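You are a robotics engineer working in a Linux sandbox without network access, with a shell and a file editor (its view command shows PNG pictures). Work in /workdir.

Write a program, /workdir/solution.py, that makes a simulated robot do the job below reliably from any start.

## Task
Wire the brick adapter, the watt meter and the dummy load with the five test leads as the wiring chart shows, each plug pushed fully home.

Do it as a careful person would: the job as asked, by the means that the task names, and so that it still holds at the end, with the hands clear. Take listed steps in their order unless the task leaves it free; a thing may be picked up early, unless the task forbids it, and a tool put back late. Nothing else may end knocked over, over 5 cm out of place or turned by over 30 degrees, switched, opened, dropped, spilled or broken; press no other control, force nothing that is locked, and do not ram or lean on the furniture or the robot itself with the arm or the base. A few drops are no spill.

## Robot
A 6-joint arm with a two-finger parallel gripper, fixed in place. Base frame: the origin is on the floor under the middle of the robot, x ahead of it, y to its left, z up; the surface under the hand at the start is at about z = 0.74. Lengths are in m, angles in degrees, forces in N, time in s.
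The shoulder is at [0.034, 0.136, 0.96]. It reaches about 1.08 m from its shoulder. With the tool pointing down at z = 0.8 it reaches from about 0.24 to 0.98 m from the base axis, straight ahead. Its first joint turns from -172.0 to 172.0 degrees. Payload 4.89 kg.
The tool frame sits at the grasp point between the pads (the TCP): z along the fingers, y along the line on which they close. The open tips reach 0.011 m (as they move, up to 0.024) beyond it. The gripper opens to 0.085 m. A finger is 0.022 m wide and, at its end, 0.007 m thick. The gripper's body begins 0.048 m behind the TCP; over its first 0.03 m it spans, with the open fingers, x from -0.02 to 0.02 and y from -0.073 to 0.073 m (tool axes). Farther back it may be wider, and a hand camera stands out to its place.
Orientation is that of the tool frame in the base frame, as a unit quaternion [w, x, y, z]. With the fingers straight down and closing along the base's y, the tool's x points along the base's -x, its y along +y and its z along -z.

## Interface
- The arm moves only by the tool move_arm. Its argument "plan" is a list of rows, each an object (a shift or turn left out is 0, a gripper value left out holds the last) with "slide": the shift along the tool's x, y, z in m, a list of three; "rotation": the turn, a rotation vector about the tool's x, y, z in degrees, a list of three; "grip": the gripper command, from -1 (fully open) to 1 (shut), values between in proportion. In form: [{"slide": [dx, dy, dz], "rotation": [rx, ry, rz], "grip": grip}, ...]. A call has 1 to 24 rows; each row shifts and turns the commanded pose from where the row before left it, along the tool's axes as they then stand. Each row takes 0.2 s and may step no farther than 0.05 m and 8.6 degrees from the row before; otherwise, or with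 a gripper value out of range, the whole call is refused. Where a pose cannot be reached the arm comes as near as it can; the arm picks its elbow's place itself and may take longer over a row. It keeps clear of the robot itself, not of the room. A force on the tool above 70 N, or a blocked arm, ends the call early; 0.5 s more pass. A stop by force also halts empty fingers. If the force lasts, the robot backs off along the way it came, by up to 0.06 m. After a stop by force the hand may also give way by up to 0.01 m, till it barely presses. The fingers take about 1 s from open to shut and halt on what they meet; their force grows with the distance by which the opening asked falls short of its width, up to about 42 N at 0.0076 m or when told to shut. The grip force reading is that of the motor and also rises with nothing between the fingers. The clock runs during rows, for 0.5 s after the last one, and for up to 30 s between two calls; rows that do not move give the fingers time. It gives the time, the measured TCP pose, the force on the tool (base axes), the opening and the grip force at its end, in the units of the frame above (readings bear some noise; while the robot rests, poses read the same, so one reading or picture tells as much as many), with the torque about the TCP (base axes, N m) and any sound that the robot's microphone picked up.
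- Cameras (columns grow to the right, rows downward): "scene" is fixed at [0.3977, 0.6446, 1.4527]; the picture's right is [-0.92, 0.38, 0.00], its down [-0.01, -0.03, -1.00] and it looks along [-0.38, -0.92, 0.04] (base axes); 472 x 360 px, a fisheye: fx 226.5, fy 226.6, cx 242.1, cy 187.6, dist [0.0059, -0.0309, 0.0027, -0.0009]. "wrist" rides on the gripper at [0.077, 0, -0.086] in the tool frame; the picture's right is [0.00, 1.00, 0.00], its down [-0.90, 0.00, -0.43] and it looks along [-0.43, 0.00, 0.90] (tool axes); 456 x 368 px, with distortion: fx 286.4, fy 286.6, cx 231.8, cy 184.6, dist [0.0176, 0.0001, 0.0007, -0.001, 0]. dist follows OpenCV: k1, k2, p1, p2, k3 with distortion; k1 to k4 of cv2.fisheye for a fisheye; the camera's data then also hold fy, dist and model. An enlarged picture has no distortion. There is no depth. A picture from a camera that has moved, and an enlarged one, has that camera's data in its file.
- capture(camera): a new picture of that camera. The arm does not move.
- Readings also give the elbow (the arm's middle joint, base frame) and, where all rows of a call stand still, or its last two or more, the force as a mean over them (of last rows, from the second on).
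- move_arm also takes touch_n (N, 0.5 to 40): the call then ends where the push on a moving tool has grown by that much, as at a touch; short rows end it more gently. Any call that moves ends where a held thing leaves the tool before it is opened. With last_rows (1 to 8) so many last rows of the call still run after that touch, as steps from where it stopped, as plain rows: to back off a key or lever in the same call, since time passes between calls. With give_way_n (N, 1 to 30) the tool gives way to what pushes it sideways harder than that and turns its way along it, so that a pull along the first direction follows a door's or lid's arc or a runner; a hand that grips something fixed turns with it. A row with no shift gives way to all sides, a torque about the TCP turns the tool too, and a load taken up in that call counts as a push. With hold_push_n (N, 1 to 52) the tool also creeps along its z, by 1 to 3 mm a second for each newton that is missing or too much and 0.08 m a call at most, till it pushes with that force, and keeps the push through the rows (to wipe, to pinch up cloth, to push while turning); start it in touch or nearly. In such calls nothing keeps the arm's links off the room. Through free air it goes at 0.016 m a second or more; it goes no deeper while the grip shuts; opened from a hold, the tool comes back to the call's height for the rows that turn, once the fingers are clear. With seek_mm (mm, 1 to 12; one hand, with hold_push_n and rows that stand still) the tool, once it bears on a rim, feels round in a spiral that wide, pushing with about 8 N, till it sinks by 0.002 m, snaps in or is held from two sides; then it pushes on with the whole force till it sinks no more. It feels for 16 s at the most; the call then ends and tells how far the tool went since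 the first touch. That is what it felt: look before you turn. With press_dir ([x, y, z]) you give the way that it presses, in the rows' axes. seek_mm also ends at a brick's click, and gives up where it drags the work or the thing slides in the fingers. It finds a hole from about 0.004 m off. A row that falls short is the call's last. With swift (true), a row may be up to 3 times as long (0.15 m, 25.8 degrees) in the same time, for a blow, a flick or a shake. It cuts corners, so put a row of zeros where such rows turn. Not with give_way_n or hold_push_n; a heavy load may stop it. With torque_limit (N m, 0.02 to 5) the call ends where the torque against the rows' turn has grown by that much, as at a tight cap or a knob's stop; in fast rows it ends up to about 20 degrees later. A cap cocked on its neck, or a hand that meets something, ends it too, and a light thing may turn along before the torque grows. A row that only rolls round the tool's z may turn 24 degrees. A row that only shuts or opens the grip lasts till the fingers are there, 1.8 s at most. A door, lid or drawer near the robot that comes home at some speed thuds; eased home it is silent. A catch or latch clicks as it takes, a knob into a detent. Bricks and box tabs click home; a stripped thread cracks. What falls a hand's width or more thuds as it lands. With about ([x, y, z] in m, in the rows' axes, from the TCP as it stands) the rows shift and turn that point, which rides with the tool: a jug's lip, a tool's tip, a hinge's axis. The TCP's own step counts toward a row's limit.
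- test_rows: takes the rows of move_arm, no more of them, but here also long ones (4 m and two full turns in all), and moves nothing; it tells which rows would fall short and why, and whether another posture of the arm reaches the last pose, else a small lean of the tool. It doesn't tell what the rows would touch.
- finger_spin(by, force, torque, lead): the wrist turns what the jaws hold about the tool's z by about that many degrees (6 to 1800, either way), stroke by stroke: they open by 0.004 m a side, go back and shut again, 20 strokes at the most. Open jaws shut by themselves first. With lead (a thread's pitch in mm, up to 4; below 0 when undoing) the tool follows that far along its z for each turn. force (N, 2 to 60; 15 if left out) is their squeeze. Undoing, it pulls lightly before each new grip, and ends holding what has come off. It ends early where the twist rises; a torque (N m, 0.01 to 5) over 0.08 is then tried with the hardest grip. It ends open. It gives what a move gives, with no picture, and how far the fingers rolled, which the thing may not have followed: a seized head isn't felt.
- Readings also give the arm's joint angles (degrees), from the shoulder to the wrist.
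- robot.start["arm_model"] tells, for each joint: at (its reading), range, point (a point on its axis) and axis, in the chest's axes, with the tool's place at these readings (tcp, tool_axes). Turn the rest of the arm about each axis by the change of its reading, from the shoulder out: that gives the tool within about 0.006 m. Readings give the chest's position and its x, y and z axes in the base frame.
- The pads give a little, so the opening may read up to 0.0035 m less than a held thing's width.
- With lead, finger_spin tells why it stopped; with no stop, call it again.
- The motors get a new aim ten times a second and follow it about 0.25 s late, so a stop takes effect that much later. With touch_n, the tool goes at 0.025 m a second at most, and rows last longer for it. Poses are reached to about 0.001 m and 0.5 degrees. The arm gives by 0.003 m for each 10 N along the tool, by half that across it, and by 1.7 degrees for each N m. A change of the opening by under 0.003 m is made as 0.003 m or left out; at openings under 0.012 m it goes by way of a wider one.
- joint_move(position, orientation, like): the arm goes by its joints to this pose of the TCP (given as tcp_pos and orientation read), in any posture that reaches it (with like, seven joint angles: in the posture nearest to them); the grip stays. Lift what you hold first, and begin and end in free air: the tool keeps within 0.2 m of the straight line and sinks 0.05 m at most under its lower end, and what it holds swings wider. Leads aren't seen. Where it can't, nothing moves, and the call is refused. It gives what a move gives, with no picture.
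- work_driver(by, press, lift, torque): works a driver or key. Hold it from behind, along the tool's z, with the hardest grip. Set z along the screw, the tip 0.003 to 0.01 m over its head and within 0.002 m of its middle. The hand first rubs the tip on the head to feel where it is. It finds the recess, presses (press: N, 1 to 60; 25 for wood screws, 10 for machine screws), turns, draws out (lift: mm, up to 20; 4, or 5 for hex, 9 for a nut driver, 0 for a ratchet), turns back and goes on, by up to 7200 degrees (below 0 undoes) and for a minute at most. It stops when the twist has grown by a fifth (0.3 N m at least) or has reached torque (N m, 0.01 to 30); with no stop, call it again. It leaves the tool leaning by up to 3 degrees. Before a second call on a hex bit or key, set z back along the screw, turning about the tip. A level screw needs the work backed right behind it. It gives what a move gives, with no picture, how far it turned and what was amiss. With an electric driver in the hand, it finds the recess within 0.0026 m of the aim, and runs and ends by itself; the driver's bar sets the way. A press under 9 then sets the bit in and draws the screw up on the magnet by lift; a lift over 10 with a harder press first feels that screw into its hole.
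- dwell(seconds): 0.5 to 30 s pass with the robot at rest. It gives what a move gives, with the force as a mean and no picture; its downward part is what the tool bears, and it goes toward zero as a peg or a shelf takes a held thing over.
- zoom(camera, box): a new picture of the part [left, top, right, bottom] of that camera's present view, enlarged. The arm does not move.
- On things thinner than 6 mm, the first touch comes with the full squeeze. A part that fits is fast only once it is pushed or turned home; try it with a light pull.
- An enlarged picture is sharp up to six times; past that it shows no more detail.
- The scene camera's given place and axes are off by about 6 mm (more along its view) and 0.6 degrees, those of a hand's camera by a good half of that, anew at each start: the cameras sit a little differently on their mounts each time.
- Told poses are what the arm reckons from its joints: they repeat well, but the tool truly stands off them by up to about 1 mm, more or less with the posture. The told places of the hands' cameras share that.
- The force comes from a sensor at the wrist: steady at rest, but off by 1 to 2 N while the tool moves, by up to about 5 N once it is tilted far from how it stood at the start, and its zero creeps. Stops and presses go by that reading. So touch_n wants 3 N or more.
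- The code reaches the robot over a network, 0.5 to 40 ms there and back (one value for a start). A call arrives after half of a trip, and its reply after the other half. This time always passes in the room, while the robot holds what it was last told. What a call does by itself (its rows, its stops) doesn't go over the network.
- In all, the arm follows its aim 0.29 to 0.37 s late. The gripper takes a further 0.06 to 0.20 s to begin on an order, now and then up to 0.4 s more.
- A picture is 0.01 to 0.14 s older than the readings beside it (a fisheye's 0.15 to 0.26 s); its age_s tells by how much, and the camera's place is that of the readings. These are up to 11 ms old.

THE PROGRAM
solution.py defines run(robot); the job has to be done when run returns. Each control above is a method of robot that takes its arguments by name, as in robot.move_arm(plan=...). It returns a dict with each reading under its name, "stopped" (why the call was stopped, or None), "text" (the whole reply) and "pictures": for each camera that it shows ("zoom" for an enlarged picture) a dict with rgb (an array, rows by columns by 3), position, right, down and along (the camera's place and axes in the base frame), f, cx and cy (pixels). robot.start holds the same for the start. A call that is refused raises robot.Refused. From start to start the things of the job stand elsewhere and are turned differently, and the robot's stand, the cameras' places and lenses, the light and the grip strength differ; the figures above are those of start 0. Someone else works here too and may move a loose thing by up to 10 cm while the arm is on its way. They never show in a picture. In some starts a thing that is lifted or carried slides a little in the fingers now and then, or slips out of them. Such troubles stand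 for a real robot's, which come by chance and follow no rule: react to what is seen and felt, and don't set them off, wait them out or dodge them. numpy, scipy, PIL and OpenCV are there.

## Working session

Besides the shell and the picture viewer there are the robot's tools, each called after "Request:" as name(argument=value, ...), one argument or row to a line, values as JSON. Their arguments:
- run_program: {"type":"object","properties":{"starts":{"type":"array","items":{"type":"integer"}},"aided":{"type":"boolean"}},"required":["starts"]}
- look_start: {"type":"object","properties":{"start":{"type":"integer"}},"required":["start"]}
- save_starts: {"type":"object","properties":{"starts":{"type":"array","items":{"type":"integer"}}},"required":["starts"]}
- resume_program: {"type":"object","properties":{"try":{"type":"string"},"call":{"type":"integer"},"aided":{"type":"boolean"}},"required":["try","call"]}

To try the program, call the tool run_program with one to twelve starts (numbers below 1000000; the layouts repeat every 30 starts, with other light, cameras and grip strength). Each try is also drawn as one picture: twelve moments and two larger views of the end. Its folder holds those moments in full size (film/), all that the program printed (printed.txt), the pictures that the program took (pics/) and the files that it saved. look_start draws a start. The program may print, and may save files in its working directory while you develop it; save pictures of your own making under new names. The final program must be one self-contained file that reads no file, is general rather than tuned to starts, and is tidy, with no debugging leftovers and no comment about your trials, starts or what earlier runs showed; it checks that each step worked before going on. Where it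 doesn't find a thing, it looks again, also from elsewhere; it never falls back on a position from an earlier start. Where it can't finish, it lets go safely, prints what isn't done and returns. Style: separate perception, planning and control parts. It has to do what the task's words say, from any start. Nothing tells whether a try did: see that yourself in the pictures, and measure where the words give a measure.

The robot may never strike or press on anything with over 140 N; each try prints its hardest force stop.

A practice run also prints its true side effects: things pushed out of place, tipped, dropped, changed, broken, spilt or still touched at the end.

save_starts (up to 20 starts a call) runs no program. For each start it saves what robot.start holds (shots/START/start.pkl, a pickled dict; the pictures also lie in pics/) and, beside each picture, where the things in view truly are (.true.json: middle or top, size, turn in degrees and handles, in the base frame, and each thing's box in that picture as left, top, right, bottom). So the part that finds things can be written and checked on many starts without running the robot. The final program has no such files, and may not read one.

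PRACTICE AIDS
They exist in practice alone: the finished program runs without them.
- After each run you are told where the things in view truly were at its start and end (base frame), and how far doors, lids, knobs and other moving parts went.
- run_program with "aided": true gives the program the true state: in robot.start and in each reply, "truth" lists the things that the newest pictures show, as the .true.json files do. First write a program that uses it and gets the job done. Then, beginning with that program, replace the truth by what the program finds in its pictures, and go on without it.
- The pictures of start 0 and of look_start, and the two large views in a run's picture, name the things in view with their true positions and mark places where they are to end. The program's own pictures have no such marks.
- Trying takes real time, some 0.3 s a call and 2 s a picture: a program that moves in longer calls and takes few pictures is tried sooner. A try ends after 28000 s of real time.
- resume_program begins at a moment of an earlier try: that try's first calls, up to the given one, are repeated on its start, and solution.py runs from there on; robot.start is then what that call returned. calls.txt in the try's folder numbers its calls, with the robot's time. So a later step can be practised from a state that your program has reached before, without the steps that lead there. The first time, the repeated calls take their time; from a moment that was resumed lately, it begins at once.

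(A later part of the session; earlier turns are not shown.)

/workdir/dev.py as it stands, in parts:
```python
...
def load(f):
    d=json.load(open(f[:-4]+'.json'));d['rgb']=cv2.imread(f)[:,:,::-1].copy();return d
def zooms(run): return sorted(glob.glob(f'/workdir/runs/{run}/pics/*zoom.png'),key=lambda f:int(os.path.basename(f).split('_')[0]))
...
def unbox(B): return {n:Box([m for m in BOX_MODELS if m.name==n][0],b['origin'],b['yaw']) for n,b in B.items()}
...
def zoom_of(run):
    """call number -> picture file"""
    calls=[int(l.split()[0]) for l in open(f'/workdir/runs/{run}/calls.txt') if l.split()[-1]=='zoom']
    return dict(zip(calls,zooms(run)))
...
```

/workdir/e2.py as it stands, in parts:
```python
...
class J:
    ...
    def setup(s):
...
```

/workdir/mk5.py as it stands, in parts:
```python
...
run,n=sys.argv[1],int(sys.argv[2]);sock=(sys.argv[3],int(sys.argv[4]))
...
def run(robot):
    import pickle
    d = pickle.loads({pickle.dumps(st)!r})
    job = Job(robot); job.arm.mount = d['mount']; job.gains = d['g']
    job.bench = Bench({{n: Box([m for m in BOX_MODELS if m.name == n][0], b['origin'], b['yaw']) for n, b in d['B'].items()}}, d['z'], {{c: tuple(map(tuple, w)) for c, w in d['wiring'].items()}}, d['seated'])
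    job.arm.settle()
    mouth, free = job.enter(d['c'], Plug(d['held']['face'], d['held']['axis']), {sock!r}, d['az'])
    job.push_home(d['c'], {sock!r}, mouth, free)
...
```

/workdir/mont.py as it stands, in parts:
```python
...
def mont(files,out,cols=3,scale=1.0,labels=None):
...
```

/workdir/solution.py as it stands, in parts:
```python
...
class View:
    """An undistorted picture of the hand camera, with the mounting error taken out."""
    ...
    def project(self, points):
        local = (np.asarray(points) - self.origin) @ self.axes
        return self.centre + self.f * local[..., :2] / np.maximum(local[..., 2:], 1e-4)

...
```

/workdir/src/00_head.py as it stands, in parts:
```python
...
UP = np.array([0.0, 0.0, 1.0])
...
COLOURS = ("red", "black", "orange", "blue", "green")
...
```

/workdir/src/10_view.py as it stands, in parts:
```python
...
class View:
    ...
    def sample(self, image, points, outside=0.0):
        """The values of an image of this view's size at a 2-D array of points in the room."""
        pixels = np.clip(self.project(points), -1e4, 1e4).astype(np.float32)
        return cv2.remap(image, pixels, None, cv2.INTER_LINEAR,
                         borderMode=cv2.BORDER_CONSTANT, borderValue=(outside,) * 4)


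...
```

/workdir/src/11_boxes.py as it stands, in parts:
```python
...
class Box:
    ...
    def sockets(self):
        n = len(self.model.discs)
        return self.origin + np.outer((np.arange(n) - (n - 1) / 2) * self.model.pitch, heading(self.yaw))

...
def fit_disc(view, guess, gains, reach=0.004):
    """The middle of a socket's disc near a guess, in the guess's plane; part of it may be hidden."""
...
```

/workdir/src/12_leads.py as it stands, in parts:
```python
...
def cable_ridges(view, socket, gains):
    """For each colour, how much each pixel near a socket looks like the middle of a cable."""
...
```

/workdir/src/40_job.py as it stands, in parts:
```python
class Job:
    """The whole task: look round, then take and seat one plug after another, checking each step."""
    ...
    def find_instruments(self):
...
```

Request:
run_program(
  starts=[128,130,131,132,133,134,135,136,137,138,139,140],
  aided=false,
)

```text
start 128: the program ran to its end; ended at 730 s after 690 calls; force stops 0; side effects: none; picture: runs/020_start128/film.png
truly, at the start (base frame, m): red test lead middle [0.772, 0.209, 0.743]; red banana plug middle [0.959, 0.21, 0.746], turned 90.0 degrees; red banana plug middle [0.585, 0.208, 0.746], turned 90.0 degrees; black test lead middle [0.747, 0.142, 0.743]; black banana plug middle [0.934, 0.141, 0.746], turned 90.0 degrees; black banana plug middle [0.56, 0.143, 0.746], turned 90.0 degrees; orange test lead middle [0.788, 0.305, 0.743]; orange banana plug middle [0.974, 0.29, 0.746], turned 85.0 degrees; orange banana plug middle [0.601, 0.321, 0.746], turned 85.0 degrees; blue test lead middle [0.792, 0.174, 0.743]; blue banana plug middle [0.979, 0.174, 0.746], turned 90.0 degrees; blue banana plug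 middle [0.605, 0.174, 0.746], turned 90.0 degrees; green test lead middle [0.749, 0.26, 0.743]; green banana plug middle [0.935, 0.25, 0.746], turned 87.0 degrees; green banana plug middle [0.562, 0.271, 0.746], turned 87.0 degrees; wiring chart middle [0.779, -0.182, 0.873], turned -178.0 degrees
truly, at the end (base frame, m): red test lead middle [0.936, 0.014, 0.835]; red banana plug middle [0.984, 0.074, 0.803], turned 82.0 degrees; red banana plug middle [0.85, 0.05, 0.801], turned 96.0 degrees; black test lead middle [0.851, 0.053, 0.826]; black banana plug middle [0.949, 0.076, 0.803], turned -52.0 degrees; black banana plug middle [0.815, 0.051, 0.801], turned 11.0 degrees; orange test lead middle [0.683, 0.056, 0.844]; orange banana plug middle [0.78, 0.052, 0.801], turned 111.0 degrees; orange banana plug middle [0.555, 0.07, 0.803], turned 86.0 degrees; blue test lead middle [0.699, 0.045, 0.843]; blue banana plug middle [0.745, 0.053, 0.801], turned 68.0 degrees; blue banana plug middle [0.59, 0.066, 0.803], turned 87.0 degrees; green test lead middle [0.686, 0.013, 0.879]; green banana plug middle [0.71, 0.054, 0.801], turned 112.0 degrees; green banana plug middle [0.624, 0.061, 0.803], turned 74.0 degrees; watt meter middle [0.779, 0.03, 0.764], turned 179.0 degrees
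All five leads are plugged in as the chart shows.

start 130: the program ran to its end; ended at 763 s after 717 calls; force stops 0; side effects: none; picture: runs/020_start130/film.png
truly, at the start (base frame, m): red test lead middle [0.768, 0.26, 0.743]; red banana plug middle [0.955, 0.26, 0.746], turned 90.0 degrees; red banana plug middle [0.581, 0.26, 0.746], turned 90.0 degrees; black test lead middle [0.704, 0.187, 0.743]; black banana plug middle [0.891, 0.185, 0.746], turned 89.0 degrees; black banana plug middle [0.517, 0.19, 0.746], turned 89.0 degrees; orange test lead middle [0.877, 0.318, 0.743]; orange banana plug middle [1.063, 0.297, 0.746], turned 83.0 degrees; orange banana plug middle [0.692, 0.343, 0.746], turned 79.0 degrees; blue test lead middle [0.775, 0.208, 0.743]; blue banana plug middle [0.962, 0.213, 0.746], turned 91.0 degrees; blue banana plug middle [0.588, 0.204, 0.746], turned 91.0 degrees; green test lead middle [0.781, 0.336, 0.743]; green banana plug middle [0.966, 0.359, 0.746], turned 97.0 degrees; green banana plug middle [0.595, 0.312, 0.746], turned 97.0 degrees; dummy load middle [0.604, 0.077, 0.765], turned -179.0 degrees
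truly, at the end (base frame, m): red test lead middle [0.938, 0.063, 0.836]; red banana plug middle [0.988, 0.124, 0.803], turned 90.0 degrees; red banana plug middle [0.856, 0.1, 0.801], turned 105.0 degrees; black test lead middle [0.909, 0.068, 0.876]; black banana plug middle [0.953, 0.122, 0.803], turned 125.0 degrees; black banana plug middle [0.821, 0.094, 0.801], turned 82.0 degrees; orange test lead middle [0.689, 0.081, 0.877]; orange banana plug middle [0.787, 0.088, 0.801], turned 122.0 degrees; orange banana plug middle [0.568, 0.11, 0.803], turned 93.0 degrees; blue test lead middle [0.707, 0.082, 0.848]; blue banana plug middle [0.753, 0.082, 0.801], turned 113.0 degrees; blue banana plug middle [0.603, 0.11, 0.803], turned 73.0 degrees; green test lead middle [0.723, 0.086, 0.824]; green banana plug middle [0.638, 0.111, 0.803], turned 72.0 degrees; green banana plug middle [0.718, 0.075, 0.801], turned 102.0 degrees; watt meter middle [0.791, 0.066, 0.764], turned -170.0 degrees
All five leads are plugged in as the chart shows.

start 131: the program ran to its end; ended at 782 s after 731 calls; force stops 0; side effects: none; picture: runs/020_start131/film.png
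truly, at the start (base frame, m): red test lead middle [0.718, 0.26, 0.743]; red banana plug middle [0.905, 0.26, 0.746], turned 90.0 degrees; red banana plug middle [0.531, 0.26, 0.746], turned 90.0 degrees; black test lead middle [0.746, 0.177, 0.743]; black banana plug middle [0.932, 0.163, 0.746], turned 86.0 degrees; black banana plug middle [0.56, 0.191, 0.746], turned 86.0 degrees; orange test lead middle [0.829, 0.323, 0.743]; orange banana plug middle [1.014, 0.299, 0.746], turned 83.0 degrees; orange banana plug middle [0.643, 0.348, 0.746], turned 83.0 degrees; blue test lead middle [0.789, 0.245, 0.743]; blue banana plug middle [0.976, 0.256, 0.746], turned 93.0 degrees; blue banana plug middle [0.602, 0.235, 0.746], turned 93.0 degrees; green test lead middle [0.853, 0.195, 0.743]; green banana plug middle [1.039, 0.214, 0.746], turned 96.0 degrees; green banana plug middle [0.667, 0.173, 0.746], turned 99.0 degrees; dummy load middle [0.549, 0.098, 0.765], turned 180.0 degrees
truly, at the end (base frame, m): red test lead middle [0.894, 0.034, 0.849]; red banana plug middle [0.958, 0.088, 0.803], turned 77.0 degrees; red banana plug middle [0.816, 0.086, 0.801], turned 89.0 degrees; black test lead middle [0.821, 0.084, 0.825]; black banana plug middle [0.922, 0.088, 0.803], turned -57.0 degrees; black banana plug middle [0.781, 0.09, 0.801], turned 4.0 degrees; orange test lead middle [0.638, 0.095, 0.873]; orange banana plug middle [0.746, 0.094, 0.801], turned 105.0 degrees; orange banana plug middle [0.514, 0.131, 0.803], turned 101.0 degrees; blue test lead middle [0.653, 0.112, 0.823]; blue banana plug middle [0.549, 0.131, 0.803], turned 59.0 degrees; blue banana plug middle [0.711, 0.097, 0.801], turned 96.0 degrees; green test lead middle [0.675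, 0.116, 0.829]; green banana plug middle [0.584, 0.131, 0.803], turned 102.0 degrees; green banana plug middle [0.677, 0.101, 0.801], turned 67.0 degrees; watt meter middle [0.744, 0.072, 0.764], turned 174.0 degrees
All five leads are plugged in as the chart shows.

start 132: the program ran to its end; ended at 750 s after 702 calls; force stops 0; side effects: none; picture: runs/020_start132/film.png
truly, at the start (base frame, m): red test lead middle [0.692, 0.254, 0.743]; red banana plug middle [0.879, 0.27, 0.746], turned 95.0 degrees; red banana plug middle [0.506, 0.237, 0.746], turned 95.0 degrees; black test lead middle [0.819, 0.174, 0.743]; black banana plug middle [0.632, 0.183, 0.746], turned 87.0 degrees; orange test lead middle [0.696, 0.341, 0.743]; blue test lead middle [0.813, 0.219, 0.743]; green test lead middle [0.783, 0.313, 0.743]; dummy load middle [0.601, 0.084, 0.765], turned -179.0 degrees; wiring chart middle [0.858, -0.151, 0.873], turned -176.0 degrees; watt meter middle [0.78, 0.074, 0.764], turned 170.0 degrees
truly, at the end (base frame, m): red test lead middle [0.933, 0.041, 0.838]; red banana plug middle [0.993, 0.101, 0.803], turned 48.0 degrees; red banana plug middle [0.853, 0.084, 0.801], turned 87.0 degrees; black test lead middle [0.905, 0.061, 0.824]; black banana plug middle [0.958, 0.103, 0.803], turned 39.0 degrees; black banana plug middle [0.818, 0.091, 0.801], turned 96.0 degrees; orange test lead middle [0.68, 0.075, 0.867]; orange banana plug middle [0.784, 0.096, 0.801], turned 57.0 degrees; orange banana plug middle [0.565, 0.117, 0.803], turned 103.0 degrees; blue test lead middle [0.701, 0.114, 0.823]; blue banana plug middle [0.6, 0.117, 0.803], turned 69.0 degrees; blue banana plug middle [0.749, 0.102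, 0.801], turned 93.0 degrees; green test lead middle [0.721, 0.117, 0.829]; green banana plug middle [0.635, 0.118, 0.803], turned 113.0 degrees; green banana plug middle [0.715, 0.108, 0.801], turned 73.0 degrees; watt meter middle [0.78, 0.074, 0.764], turned 170.0 degrees
All five leads are plugged in as the chart shows.

start 133: the program ran to its end; ended at 862 s after 802 calls; force stops 0; side effects: none; picture: runs/020_start133/film.png
truly, at the start (base frame, m): red test lead middle [0.768, 0.26, 0.743]; red banana plug middle [0.955, 0.26, 0.746], turned 90.0 degrees; red banana plug middle [0.581, 0.26, 0.746], turned 90.0 degrees; black test lead middle [0.812, 0.183, 0.743]; black banana plug middle [0.999, 0.188, 0.746], turned 91.0 degrees; black banana plug middle [0.625, 0.178, 0.746], turned 91.0 degrees; orange test lead middle [0.698, 0.317, 0.743]; orange banana plug middle [0.885, 0.33, 0.746], turned 94.0 degrees; orange banana plug middle [0.512, 0.304, 0.746], turned 94.0 degrees; blue test lead middle [0.874, 0.231, 0.743]; blue banana plug middle [0.687, 0.232, 0.746], turned 90.0 degrees; green test lead middle [0.833, 0.295, 0.743]; green banana plug middle [0.646, 0.298, 0.746], turned 89.0 degrees; dummy load middle [0.573, 0.076, 0.765], turned 170.0 degrees
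truly, at the end (base frame, m): red test lead middle [0.913, 0.062, 0.883]; red banana plug middle [0.974, 0.082, 0.803], turned 86.0 degrees; red banana plug middle [0.842, 0.12, 0.801], turned 73.0 degrees; black test lead middle [0.886, 0.119, 0.809]; black banana plug middle [0.808, 0.117, 0.801], turned 155.0 degrees; black banana plug middle [0.939, 0.083, 0.803], turned -59.0 degrees; orange test lead middle [0.664, 0.088, 0.873]; orange banana plug middle [0.773, 0.114, 0.801], turned 74.0 degrees; orange banana plug middle [0.543, 0.114, 0.803], turned 82.0 degrees; blue test lead middle [0.669, 0.064, 0.839]; blue banana plug middle [0.577, 0.109, 0.803], turned -121.0 degrees; blue banana plug middle [0.738, 0.111, 0.801], turned 17.0 degrees; green test lead middle [0.699, 0.105, 0.824]; green banana plug middle [0.612, 0.104, 0.803], turned 68.0 degrees; green banana plug middle [0.703, 0.108, 0.801], turned 79.0 degrees; watt meter middle [0.775, 0.092, 0.764], turned -175.0 degrees
Trying again, since the black plug has come out of IN - of the watt meter.
Trying again, since the fingers met something beside the black plug.
All five leads are plugged in as the chart shows.

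start 134: the program ran to its end; ended at 862 s after 806 calls; force stops 0; side effects: none; picture: runs/020_start134/film.png
truly, at the start (base frame, m): red test lead middle [0.696, 0.236, 0.743]; black test lead middle [0.72, 0.143, 0.743]; black banana plug middle [0.533, 0.156, 0.746], turned 86.0 degrees; orange test lead middle [0.748, 0.29, 0.743]; orange banana plug middle [0.935, 0.282, 0.746], turned 88.0 degrees; blue test lead middle [0.84, 0.148, 0.743]; blue banana plug middle [1.026, 0.13, 0.746], turned 84.0 degrees; blue banana plug middle [0.654, 0.167, 0.746], turned 84.0 degrees; green test lead middle [0.884, 0.255, 0.743]; green banana plug middle [0.697, 0.264, 0.746], turned 87.0 degrees; dummy load middle [0.579, 0.022, 0.765], turned 168.0 degrees; wiring chart middle [0.814, -0.203, 0.873], turned -180.0 degrees; watt meter middle [0.78, 0.048, 0.764], turned 180.0 degrees
truly, at the end (base frame, m): red test lead middle [0.933, 0.026, 0.882]; red banana plug middle [0.992, 0.06, 0.803], turned 89.0 degrees; red banana plug middle [0.85, 0.07, 0.801], turned 80.0 degrees; black test lead middle [0.896, 0.025, 0.881]; black banana plug middle [0.957, 0.061, 0.803], turned 77.0 degrees; black banana plug middle [0.815, 0.07, 0.801], turned 71.0 degrees; orange test lead middle [0.676, 0.035, 0.86]; orange banana plug middle [0.78, 0.07, 0.801], turned 67.0 degrees; orange banana plug middle [0.552, 0.061, 0.803], turned 80.0 degrees; blue test lead middle [0.694, 0.058, 0.838]; blue banana plug middle [0.745, 0.07, 0.801], turned 68.0 degrees; blue banana plug middle [0.586, 0.054, 0.803], turned 92.0 degrees; green test lead middle [0.663, 0.008, 0.874]; green banana plug middle [0.62, 0.046, 0.803], turned -116.0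 degrees; green banana plug middle [0.71, 0.07, 0.801], turned -26.0 degrees; watt meter middle [0.78, 0.048, 0.764], turned -180.0 degrees
Trying again, since the fingers met something beside the red plug.
Trying again, since the fingers met something beside the red plug.
Trying again, since the arm did not get there: stopped in row 10: the held thing left the tool; the commanded pose is now the measured one.
Trying again, since the arm did not get there: stopped in row 7: the held thing left the tool; the commanded pose is now the measured one.
All five leads are plugged in as the chart shows.

start 135: the program ran to its end; ended at 754 s after 711 calls; force stops 0; side effects: none; picture: runs/020_start135/film.png
truly, at the start (base frame, m): red test lead middle [0.762, 0.125, 0.743]; red banana plug middle [0.941, 0.075, 0.746], turned 78.0 degrees; red banana plug middle [0.58, 0.166, 0.746], turned 81.0 degrees; black test lead middle [0.631, 0.077, 0.743]; black banana plug middle [0.817, 0.083, 0.746], turned 100.0 degrees; black banana plug middle [0.444, 0.077, 0.746], turned 92.0 degrees; orange test lead middle [0.805, 0.238, 0.743]; orange banana plug middle [0.62, 0.218, 0.746], turned 102.0 degrees; blue test lead middle [0.82, 0.082, 0.744]; blue banana plug middle [0.992, 0.155, 0.746], turned 114.0 degrees; green test lead middle [0.663, 0.243, 0.743]; green banana plug middle [0.478, 0.218, 0.746], turned 98.0 degrees; dummy load middle [0.504, -0.022, 0.765], turned -177.0 degrees; watt meter middle [0.68, -0.026, 0.764], turned 179.0 degrees; wiring chart middle [0.732, -0.218, 0.873], turned -176.0 degrees
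truly, at the end (base frame, m): red test lead middle [0.833, -0.061, 0.842]; red banana plug middle [0.892, -0.008, 0.803], turned 106.0 degrees; red banana plug middle [0.75, -0.005, 0.801], turned 78.0 degrees; black test lead middle [0.825, -0.011, 0.839]; black banana plug middle [0.857, -0.01, 0.803], turned -168.0 degrees; black banana plug middle [0.715, -0.004, 0.801], turned -68.0 degrees; orange test lead middle [0.587, 0.0, 0.84]; orange banana plug middle [0.68, -0.004, 0.801], turned 67.0 degrees; orange banana plug middle [0.467, 0.009, 0.803], turned 77.0 degrees; blue test lead middle [0.605, -0.014, 0.853]; blue banana plug middle [0.502, 0.011, 0.803], turned -178.0 degrees; blue banana plug middle [0.645, -0.004, 0.801], turned -23.0 degrees; green test lead middle [0.525, -0.011, 0.842]; green banana plug middle [0.61, -0.003, 0.801], turned -117.0 degrees; green banana plug middle [0.537, 0.013, 0.803], turned -34.0 degrees; watt meter middle [0.68, -0.026, 0.764], turned 179.0 degrees
All five leads are plugged in as the chart shows.

start 136: the program ran to its end; ended at 883 s after 805 calls; force stops 0; side effects: none; picture: runs/020_start136/film.png
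truly, at the start (base frame, m): red test lead middle [0.715, 0.264, 0.743]; red banana plug middle [0.902, 0.263, 0.746], turned 90.0 degrees; red banana plug middle [0.528, 0.265, 0.746], turned 89.0 degrees; black test lead middle [0.836, 0.175, 0.743]; black banana plug middle [0.65, 0.195, 0.746], turned 84.0 degrees; orange test lead middle [0.632, 0.318, 0.743]; orange banana plug middle [0.816, 0.355, 0.746], turned 101.0 degrees; orange banana plug middle [0.449, 0.279, 0.746], turned 102.0 degrees; blue test lead middle [0.695, 0.227, 0.743]; blue banana plug middle [0.882, 0.231, 0.746], turned 91.0 degrees; blue banana plug middle [0.508, 0.223, 0.746], turned 91.0 degrees; green test lead middle [0.785, 0.322, 0.743]; green banana plug middle [0.607, 0.269, 0.749], turned 112.0 degrees
truly, at the end (base frame, m): red test lead middle [0.871, 0.067, 0.869]; red banana plug middle [0.918, 0.093, 0.803], turned 113.0 degrees; red banana plug middle [0.802, 0.134, 0.801], turned 83.0 degrees; black test lead middle [0.793, 0.11, 0.831]; black banana plug middle [0.767, 0.131, 0.801], turned 151.0 degrees; black banana plug middle [0.883, 0.092, 0.803], turned 159.0 degrees; orange test lead middle [0.626, 0.107, 0.863]; orange banana plug middle [0.497, 0.119, 0.803], turned -129.0 degrees; orange banana plug middle [0.732, 0.129, 0.801], turned -29.0 degrees; blue test lead middle [0.646, 0.118, 0.839]; blue banana plug middle [0.697, 0.126, 0.801], turned 84.0 degrees; blue banana plug middle [0.532, 0.121, 0.803], turned 109.0 degrees; green test lead middle [0.649, 0.085, 0.873]; green banana plug middle [0.662, 0.123, 0.801], turned 109.0 degrees; green banana plug middle [0.567, 0.123, 0.803], turned 105.0 degrees; watt meter middle [0.734, 0.107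, 0.764], turned -176.0 degrees
Trying again, since the fingers met something beside the green plug.
Trying again, since the fingers met something beside the green plug.
Trying again, since the fingers met something beside the green plug.
Trying again, since the arm did not get there: stopped in row 11: the held thing left the tool; the commanded pose is now the measured one.
All five leads are plugged in as the chart shows.

start 137: the program ran to its end; ended at 780 s after 727 calls; force stops 0; side effects: none; picture: runs/020_start137/film.png
truly, at the start (base frame, m): red test lead middle [0.718, 0.21, 0.743]; red banana plug middle [0.905, 0.21, 0.746], turned 90.0 degrees; red banana plug middle [0.531, 0.21, 0.746], turned 90.0 degrees; black test lead middle [0.751, 0.128, 0.743]; black banana plug middle [0.938, 0.135, 0.746], turned 92.0 degrees; black banana plug middle [0.564, 0.12, 0.746], turned 92.0 degrees; orange test lead middle [0.731, 0.288, 0.743]; orange banana plug middle [0.918, 0.282, 0.746], turned 88.0 degrees; orange banana plug middle [0.545, 0.294, 0.746], turned 88.0 degrees; blue test lead middle [0.829, 0.159, 0.743]; blue banana plug middle [1.015, 0.14, 0.746], turned 84.0 degrees; blue banana plug middle [0.643, 0.179, 0.746], turned 84.0 degrees; green test lead middle [0.638, 0.236, 0.743]; green banana plug middle [0.825, 0.231, 0.746], turned 88.0 degrees; green banana plug middle [0.451, 0.241, 0.746], turned 88.0 degrees; dummy load middle [0.534, 0.026, 0.765], turned -179.0 degrees
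truly, at the end (base frame, m): red test lead middle [0.877, 0.037, 0.884]; red banana plug middle [0.932, 0.065, 0.803], turned 70.0 degrees; red banana plug middle [0.804, 0.086, 0.801], turned 103.0 degrees; black test lead middle [0.8, 0.073, 0.828]; black banana plug middle [0.897, 0.069, 0.803], turned -65.0 degrees; black banana plug middle [0.769, 0.082, 0.801], turned 9.0 degrees; orange test lead middle [0.628, 0.036, 0.854]; orange banana plug middle [0.734, 0.078, 0.801], turned 117.0 degrees; orange banana plug middle [0.499, 0.059, 0.803], turned 92.0 degrees; blue test lead middle [0.648, 0.063, 0.838]; blue banana plug middle [0.7, 0.075, 0.801], turned 75.0 degrees; blue banana plug middle [0.534, 0.059, 0.803], turned 105.0 degrees; green test lead middle [0.57, 0.058, 0.832]; green banana plug middle [0.665, 0.071, 0.801], turned -110.0 degrees; green banana plug middle [0.569, 0.059, 0.803], turned -38.0 degrees; watt meter middle [0.737, 0.057, 0.764], turned -174.0 degrees
All five leads are plugged in as the chart shows.

start 138: the program ran to its end; ended at 737 s after 699 calls; force stops 0; side effects: none; picture: runs/020_start138/film.png
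truly, at the start (base frame, m): red test lead middle [0.661, 0.211, 0.743]; red banana plug middle [0.848, 0.214, 0.746], turned 92.0 degrees; red banana plug middle [0.474, 0.207, 0.746], turned 91.0 degrees; black test lead middle [0.712, 0.127, 0.743]; black banana plug middle [0.898, 0.14, 0.746], turned 94.0 degrees; black banana plug middle [0.525, 0.113, 0.746], turned 94.0 degrees; orange test lead middle [0.734, 0.314, 0.743]; orange banana plug middle [0.921, 0.316, 0.746], turned 91.0 degrees; orange banana plug middle [0.547, 0.311, 0.746], turned 91.0 degrees; blue test lead middle [0.772, 0.172, 0.743]; blue banana plug middle [0.958, 0.183, 0.746], turned 93.0 degrees; blue banana plug middle [0.585, 0.161, 0.746], turned 93.0 degrees; green test lead middle [0.758, 0.227, 0.743]; green banana plug middle [0.945, 0.219, 0.746], turned 88.0 degrees; green banana plug middle [0.571, 0.235, 0.746], turned 88.0 degrees; dummy load middle [0.495, 0.011, 0.765], turned -178.0 degrees
truly, at the end (base frame, m): red test lead middle [0.825, 0.036, 0.876]; red banana plug middle [0.883, 0.07, 0.803], turned 113.0 degrees; red banana plug middle [0.752, 0.093, 0.801], turned 61.0 degrees; black test lead middle [0.792, 0.046, 0.829]; black banana plug middle [0.848, 0.07, 0.803], turned 68.0 degrees; black banana plug middle [0.718, 0.086, 0.801], turned 118.0 degrees; orange test lead middle [0.585, 0.038, 0.872]; orange banana plug middle [0.684, 0.078, 0.801], turned 124.0 degrees; orange banana plug middle [0.459, 0.043, 0.803], turned 75.0 degrees; blue test lead middle [0.599, 0.057, 0.825]; blue banana plug middle [0.65, 0.071, 0.801], turned 68.0 degrees; blue banana plug middle [0.494, 0.044, 0.803], turned 86.0 degrees; green test lead middle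 [0.574, -0.001, 0.867]; green banana plug middle [0.529, 0.045, 0.803], turned -113.0 degrees; green banana plug middle [0.616, 0.063, 0.801], turned -15.0 degrees; watt meter middle [0.689, 0.057, 0.764], turned -168.0 degrees
All five leads are plugged in as the chart shows.

start 139: the program ran to its end; ended at 727 s after 701 calls; force stops 0; side effects: none; picture: runs/020_start139/film.png
truly, at the start (base frame, m): red test lead middle [0.818, 0.209, 0.743]; red banana plug middle [1.005, 0.211, 0.746], turned 91.0 degrees; red banana plug middle [0.631, 0.207, 0.746], turned 91.0 degrees; black test lead middle [0.687, 0.143, 0.743]; black banana plug middle [0.874, 0.142, 0.746], turned 90.0 degrees; black banana plug middle [0.5, 0.143, 0.746], turned 90.0 degrees; orange test lead middle [0.706, 0.281, 0.743]; orange banana plug middle [0.892, 0.267, 0.746], turned 86.0 degrees; orange banana plug middle [0.519, 0.296, 0.746], turned 86.0 degrees; blue test lead middle [0.721, 0.191, 0.743]; blue banana plug middle [0.908, 0.193, 0.746], turned 91.0 degrees; blue banana plug middle [0.534, 0.189, 0.746], turned 91.0 degrees; green test lead middle [0.839, 0.133, 0.743]; green banana plug middle [1.025, 0.146, 0.746], turned 94.0 degrees; green banana plug middle [0.652, 0.119, 0.746], turned 94.0 degrees; dummy load middle [0.605, 0.026, 0.765], turned 177.0 degrees
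truly, at the end (base frame, m): red test lead middle [0.949, 0.012, 0.883]; red banana plug middle [0.865, 0.042, 0.801], turned -133.0 degrees; red banana plug middle [0.991, 0.053, 0.803], turned -36.0 degrees; black test lead middle [0.914, 0.015, 0.823]; black banana plug middle [0.956, 0.054, 0.803], turned 75.0 degrees; black banana plug middle [0.831, 0.047, 0.801], turned 101.0 degrees; orange test lead middle [0.69, 0.026, 0.871]; orange banana plug middle [0.796, 0.051, 0.801], turned 103.0 degrees; orange banana plug middle [0.572, 0.06, 0.803], turned 70.0 degrees; blue test lead middle [0.652, 0.053, 0.824]; blue banana plug middle [0.761, 0.055, 0.801], turned -111.0 degrees; blue banana plug middle [0.607, 0.058, 0.803], turned -31.0 degrees; green test lead middle [0.683, 0.046, 0.812]; green banana plug middle [0.642, 0.056, 0.803], turned -70.0 degrees; green banana plug middle [0.727, 0.06, 0.801], turned 6.0 degrees; watt meter middle [0.793, 0.029, 0.764], turned 173.0 degrees
All five leads are plugged in as the chart shows.

start 140: the program ran to its end; ended at 851 s after 765 calls; force stops 0; side effects: none; picture: runs/020_start140/film.png
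truly, at the start (base frame, m): red test lead middle [0.836, 0.268, 0.743]; red banana plug middle [1.023, 0.268, 0.746], turned 90.0 degrees; red banana plug middle [0.65, 0.258, 0.746], turned 97.0 degrees; black test lead middle [0.708, 0.188, 0.743]; black banana plug middle [0.895, 0.186, 0.746], turned 89.0 degrees; black banana plug middle [0.521, 0.19, 0.746], turned 89.0 degrees; orange test lead middle [0.677, 0.339, 0.743]; orange banana plug middle [0.49, 0.347, 0.746], turned 88.0 degrees; blue test lead middle [0.796, 0.213, 0.743]; blue banana plug middle [0.983, 0.215, 0.746], turned 91.0 degrees; blue banana plug middle [0.609, 0.211, 0.746], turned 91.0 degrees; green test lead middle [0.651, 0.277, 0.743]; green banana plug middle [0.837, 0.293, 0.746], turned 95.0 degrees; green banana plug middle [0.465, 0.259, 0.746], turned 95.0 degrees; dummy load middle [0.544, 0.074, 0.765], turned 172.0 degrees; watt meter middle [0.732, 0.098, 0.764], turned -175.0 degrees
truly, at the end (base frame, m): red test lead middle [0.825, 0.088, 0.856]; red banana plug middle [0.924, 0.087, 0.803], turned -110.0 degrees; red banana plug middle [0.8, 0.125, 0.801], turned 7.0 degrees; black test lead middle [0.831, 0.055, 0.866]; black banana plug middle [0.89, 0.086, 0.803], turned 69.0 degrees; black banana plug middle [0.765, 0.122, 0.801], turned 102.0 degrees; orange test lead middle [0.641, 0.111, 0.847]; orange banana plug middle [0.731, 0.119, 0.801], turned 71.0 degrees; orange banana plug middle [0.514, 0.112, 0.803], turned 86.0 degrees; blue test lead middle [0.653, 0.11, 0.825]; blue banana plug middle [0.696, 0.116, 0.803], turned 71.0 degrees; blue banana plug middle [0.548, 0.107, 0.803], turned 95.0 degrees; green test lead middle [0.65, 0.068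, 0.88]; green banana plug middle [0.66, 0.113, 0.801], turned 108.0 degrees; green banana plug middle [0.583, 0.102, 0.803], turned 83.0 degrees; watt meter middle [0.732, 0.097, 0.764], turned -175.0 degrees
Not done: the plug in OUT - of the watt meter is not fully home.
```

```bash
cd /workdir && cp solution.py v/final_020.py; cat mont.py; head -5 runs/020_start140/calls.txt; ls runs/020_start140 runs/020_start140/pics | head -20; python3 - <<'E'
from dev import *
Z=zoom_of('020_start140')
S=np.array([.696,.116,.80])
sel=[]
for n,f in Z.items():
    d=json.load(open(f[:-4]+'.json')); d['rgb']=np.zeros((368,456,3)); v=View(d)
    px=v.project(S); dist=np.linalg.norm(S-v.origin); w=456*dist/v.f
    if abs(px[0]-228)<70 and abs(px[1]-184)<170 and w<0.13: sel.append((n,os.path.basename(f),round(w,3)))
print(sel)
E
```

```text
import sys,cv2,numpy as np
def mont(files,out,cols=3,scale=1.0,labels=None):
    ims=[]
    for k,f in enumerate(files):
        im=cv2.imread(f) if isinstance(f,str) else f
        if scale!=1: im=cv2.resize(im,None,fx=scale,fy=scale,interpolation=cv2.INTER_AREA if scale<1 else cv2.INTER_CUBIC)
        im=np.ascontiguousarray(im)
        lab=labels[k] if labels else (f.split('/')[-1][:-4] if isinstance(f,str) else '')
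        cv2.putText(im,lab,(3,14),0,0.45,(0,255,255),1); ims.append(im)
    H=max(i.shape[0] for i in ims);W=max(i.shape[1] for i in ims)
    ims=[np.pad(i,((0,H-i.shape[0]),(0,W-i.shape[1]),(0,0))) for i in ims]
    cols=min(cols,len(ims))
    while len(ims)%cols: ims.append(ims[0]*0)
    cv2.imwrite(out,np.vstack([np.hstack(ims[k:k+cols]) for k in range(0,len(ims),cols)]))
if __name__=='__main__':
    mont(sys.argv[3:],'/workdir/v/a.png',int(sys.argv[1]),float(sys.argv[2]))
1 0.0 s capture
2 3.6 s move_arm
3 4.6 s dwell
4 4.7 s zoom
5 6.1 s move_arm
runs/020_start140:
calls.txt
film
film.png
pics
printed.txt
solution.py

runs/020_start140/pics:
000_scene.json
000_scene.png
000_wrist.json
000_wrist.png
001_wrist.json
001_wrist.png
004_zoom.json
004_zoom.png
008_zoom.json
008_zoom.png
009_zoom.json
[(538, '585_zoom.png', np.float64(0.05)), (540, '587_zoom.png', np.float64(0.061)), (542, '589_zoom.png', np.float64(0.06)), (545, '592_zoom.png', np.float64(0.092)), (546, '593_zoom.png', np.float64(0.043)), (548, '595_zoom.png', np.float64(0.049)), (564, '612_zoom.png', np.float64(0.088)), (727, '780_zoom.png', np.float64(0.087)), (731, '784_zoom.png', np.float64(0.087)), (734, '787_zoom.png', np.float64(0.088)), (752, '805_zoom.png', np.float64(0.088))]
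```

```bash
cd /workdir && P=runs/020_start140/pics; python3 mont.py 3 0.9 $P/{585,587,589,595,612,780,784,787,805}_zoom.png; sed -n 536,570p runs/020_start140/calls.txt | tr '\n' ';'
```

```text
536 601.2 s zoom;537 601.2 s zoom;538 602.9 s zoom;539 603.8 s move_arm;540 603.9 s zoom;541 605.6 s move_arm;542 605.6 s zoom;543 607.8 s move_arm;544 608.8 s dwell;545 608.9 s zoom;546 608.9 s zoom;547 609.0 s zoom;548 610.7 s zoom;549 611.6 s move_arm;550 612.7 s move_arm;551 613.9 s move_arm;552 615.0 s move_arm;553 616.1 s move_arm;554 617.2 s move_arm;555 618.4 s move_arm;556 619.5 s move_arm;557 620.6 s move_arm;558 621.7 s move_arm;559 622.9 s move_arm;560 624.0 s move_arm;561 625.3 s move_arm;562 627.8 s move_arm;563 629.1 s move_arm;564 629.2 s zoom;565 630.9 s move_arm;566 633.0 s move_arm;567 634.4 s move_arm;568 635.4 s dwell;569 636.5 s move_arm;570 637.6 s move_arm;
```

View /workdir/v/a.png

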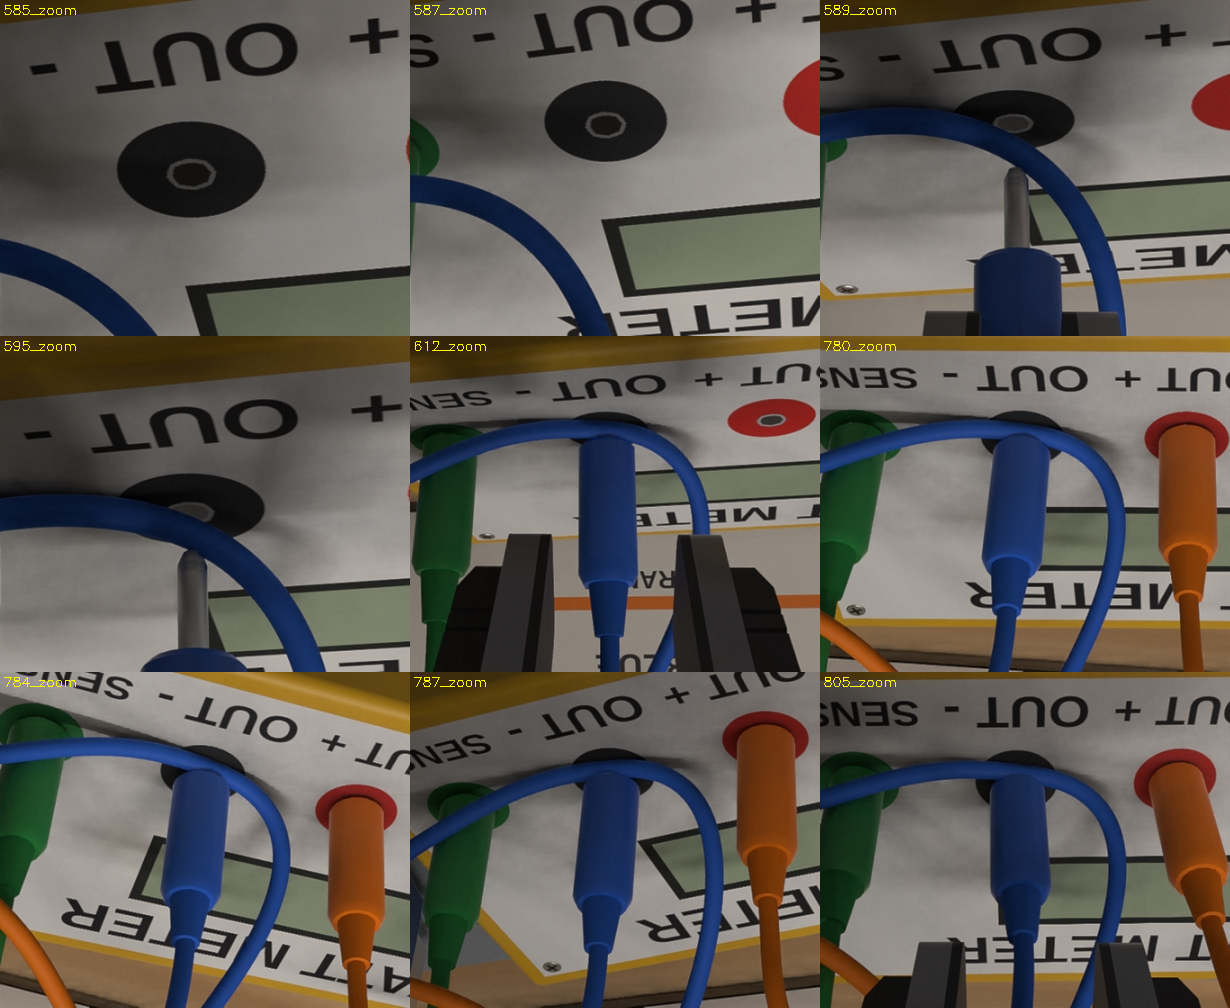

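```bash
cd /workdir && cat mk5.py; cat >> dev.py <<'E'
def keep(*a,**k): pass
def replay_setup(run):
    """A Job with the calibration of a recorded run."""
    cache=f'/workdir/runs/{run}/setup.pkl'
    if not os.path.exists(cache):
        files=iter(zooms(run))
        class A:
            mount=np.zeros(7)
            def zoom(s,*a): return View(load(next(files)),s.mount)
            look_at=zoom
        j=Job.__new__(Job); j.arm=A(); j.bench=None; j.rise=lambda:0; j.view_from=lambda p:0
        j.find_instruments()
        pickle.dump(dict(mount=j.arm.mount,g=j.gains,z=j.bench.table_z,B={n:dict(origin=b.origin,yaw=b.yaw) for n,b in j.bench.boxes.items()}),open(cache,'wb'))
    return pickle.load(open(cache,'rb'))
def cable_pairs(run):
    """(call, socket, place, [high view, low view]) for each look for cables"""
    d=replay_setup(run); Z=zoom_of(run); B=unbox(d['B']); out=[]
    J={n:json.load(open(f[:-4]+'.json')) for n,f in Z.items()}
    for n in Z:
        if n+2 in Z and n+1 not in Z and np.linalg.norm(np.array(J[n]['position'])-J[n+2]['position']-[0,0,.038])<.003:
            V=[View(load(Z[k]),d['mount']) for k in (n,n+2)]
            s,p=min((((name,k),p) for name,b in B.items() for k,p in enumerate(b.sockets())),key=lambda e:np.linalg.norm(V[1].project(e[1]+.008*UP)-[228,184]))
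            q=fit_disc(V[0],p,d['g'],.005)
            out.append((n,s,p if q is None else q,V))
    return d,out
WIRING={'red':(('watt meter',4),('brick adapter',1)),'black':(('watt meter',3),('brick adapter',0)),'orange':(('dummy load',0),('watt meter',2)),'blue':(('dummy load',1),('watt meter',1)),'green':(('dummy load',2),('watt meter',0))}
COL={s:c for c in WIRING for s in WIRING[c]}
E
cat > t11.py <<'E'
from dev import *
def single(view,socket,gains):
    shapes = itertools.product(np.radians(range(0, 360, 10)), np.arange(0, 0.0091, 0.001),np.arange(0.002, 0.021, 0.002), (-24,-16, -8, 0, 8, 16), (-0.4, 0, 0.4))
    angle, offset, height, bend, slope = np.array(list(shapes), np.float32).T.reshape(5, 36, -1)
    R=cable_ridges(view,socket,gains); sc=0
    for along in np.outer((-1, 1), np.linspace(0.008, 0.022, 6)).flat:
        across = offset + bend * along ** 2
        x, y = across * np.cos(angle) - along * np.sin(angle), across * np.sin(angle) + along * np.cos(angle)
        sc=sc+view.sample(R,socket+np.stack([x,y,height+slope*along],-1))/12
    return sc.max((0,1))
res=[]
for r in sorted(glob.glob('runs/0'+sys.argv[1]+'_start*')):
    r=os.path.basename(r); d,P=cable_pairs(r)
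    for n,s,p,V in P:
        sc=single(V[1],p,d['g']); res.append((r,n,s,sc))
pickle.dump(res,open(f'v/single{sys.argv[1][:2]}.pkl','wb'))
E
(python3 t11.py 19 >/dev/null & python3 t11.py 20 > /dev/null; wait); python3 - <<'E'
from dev import *
res=sum([pickle.load(open(f,'rb')) for f in glob.glob('v/single*.pkl')],[])
print(len(res)); ims=[];lab=[]
for r,n,s,sc in res:
    own=sc[COLOURS.index(COL[s])]
    if own>.5:
        Z=zoom_of(r); ims+=[Z[n+2]]; lab+=[f'{r[-3:]} {n} {COL[s]} {own:.2f}']
print(len(ims),sum(sc.max()>.5 for *_,sc in res))
mont(ims,'v/a.png',6,.5,lab)
E
```

```text
"""mk5.py run ncall(first hand keep) name number -> e5.py"""
from dev import *
run,n=sys.argv[1],int(sys.argv[2]);sock=(sys.argv[3],int(sys.argv[4]))
d=[d for m,d in K(run,'survey') if int(m)<n][-1];h=[d for m,d in K(run,'hand') if int(m)==n][0]
st=dict(B=d['B'],z=d['z'],wiring=d['wiring'],seated=d['seated'],mount=d['mount'],g=d['g'],held=h['held'],c=h['c'],az=h['P']['azimuth'])
open('e5.py','w').write(f'''

def run(robot):
    import pickle
    d = pickle.loads({pickle.dumps(st)!r})
    job = Job(robot); job.arm.mount = d['mount']; job.gains = d['g']
    job.bench = Bench({{n: Box([m for m in BOX_MODELS if m.name == n][0], b['origin'], b['yaw']) for n, b in d['B'].items()}}, d['z'], {{c: tuple(map(tuple, w)) for c, w in d['wiring'].items()}}, d['seated'])
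    job.arm.settle()
    mouth, free = job.enter(d['c'], Plug(d['held']['face'], d['held']['axis']), {sock!r}, d['az'])
    job.push_home(d['c'], {sock!r}, mouth, free)
''')
226
130 221
```

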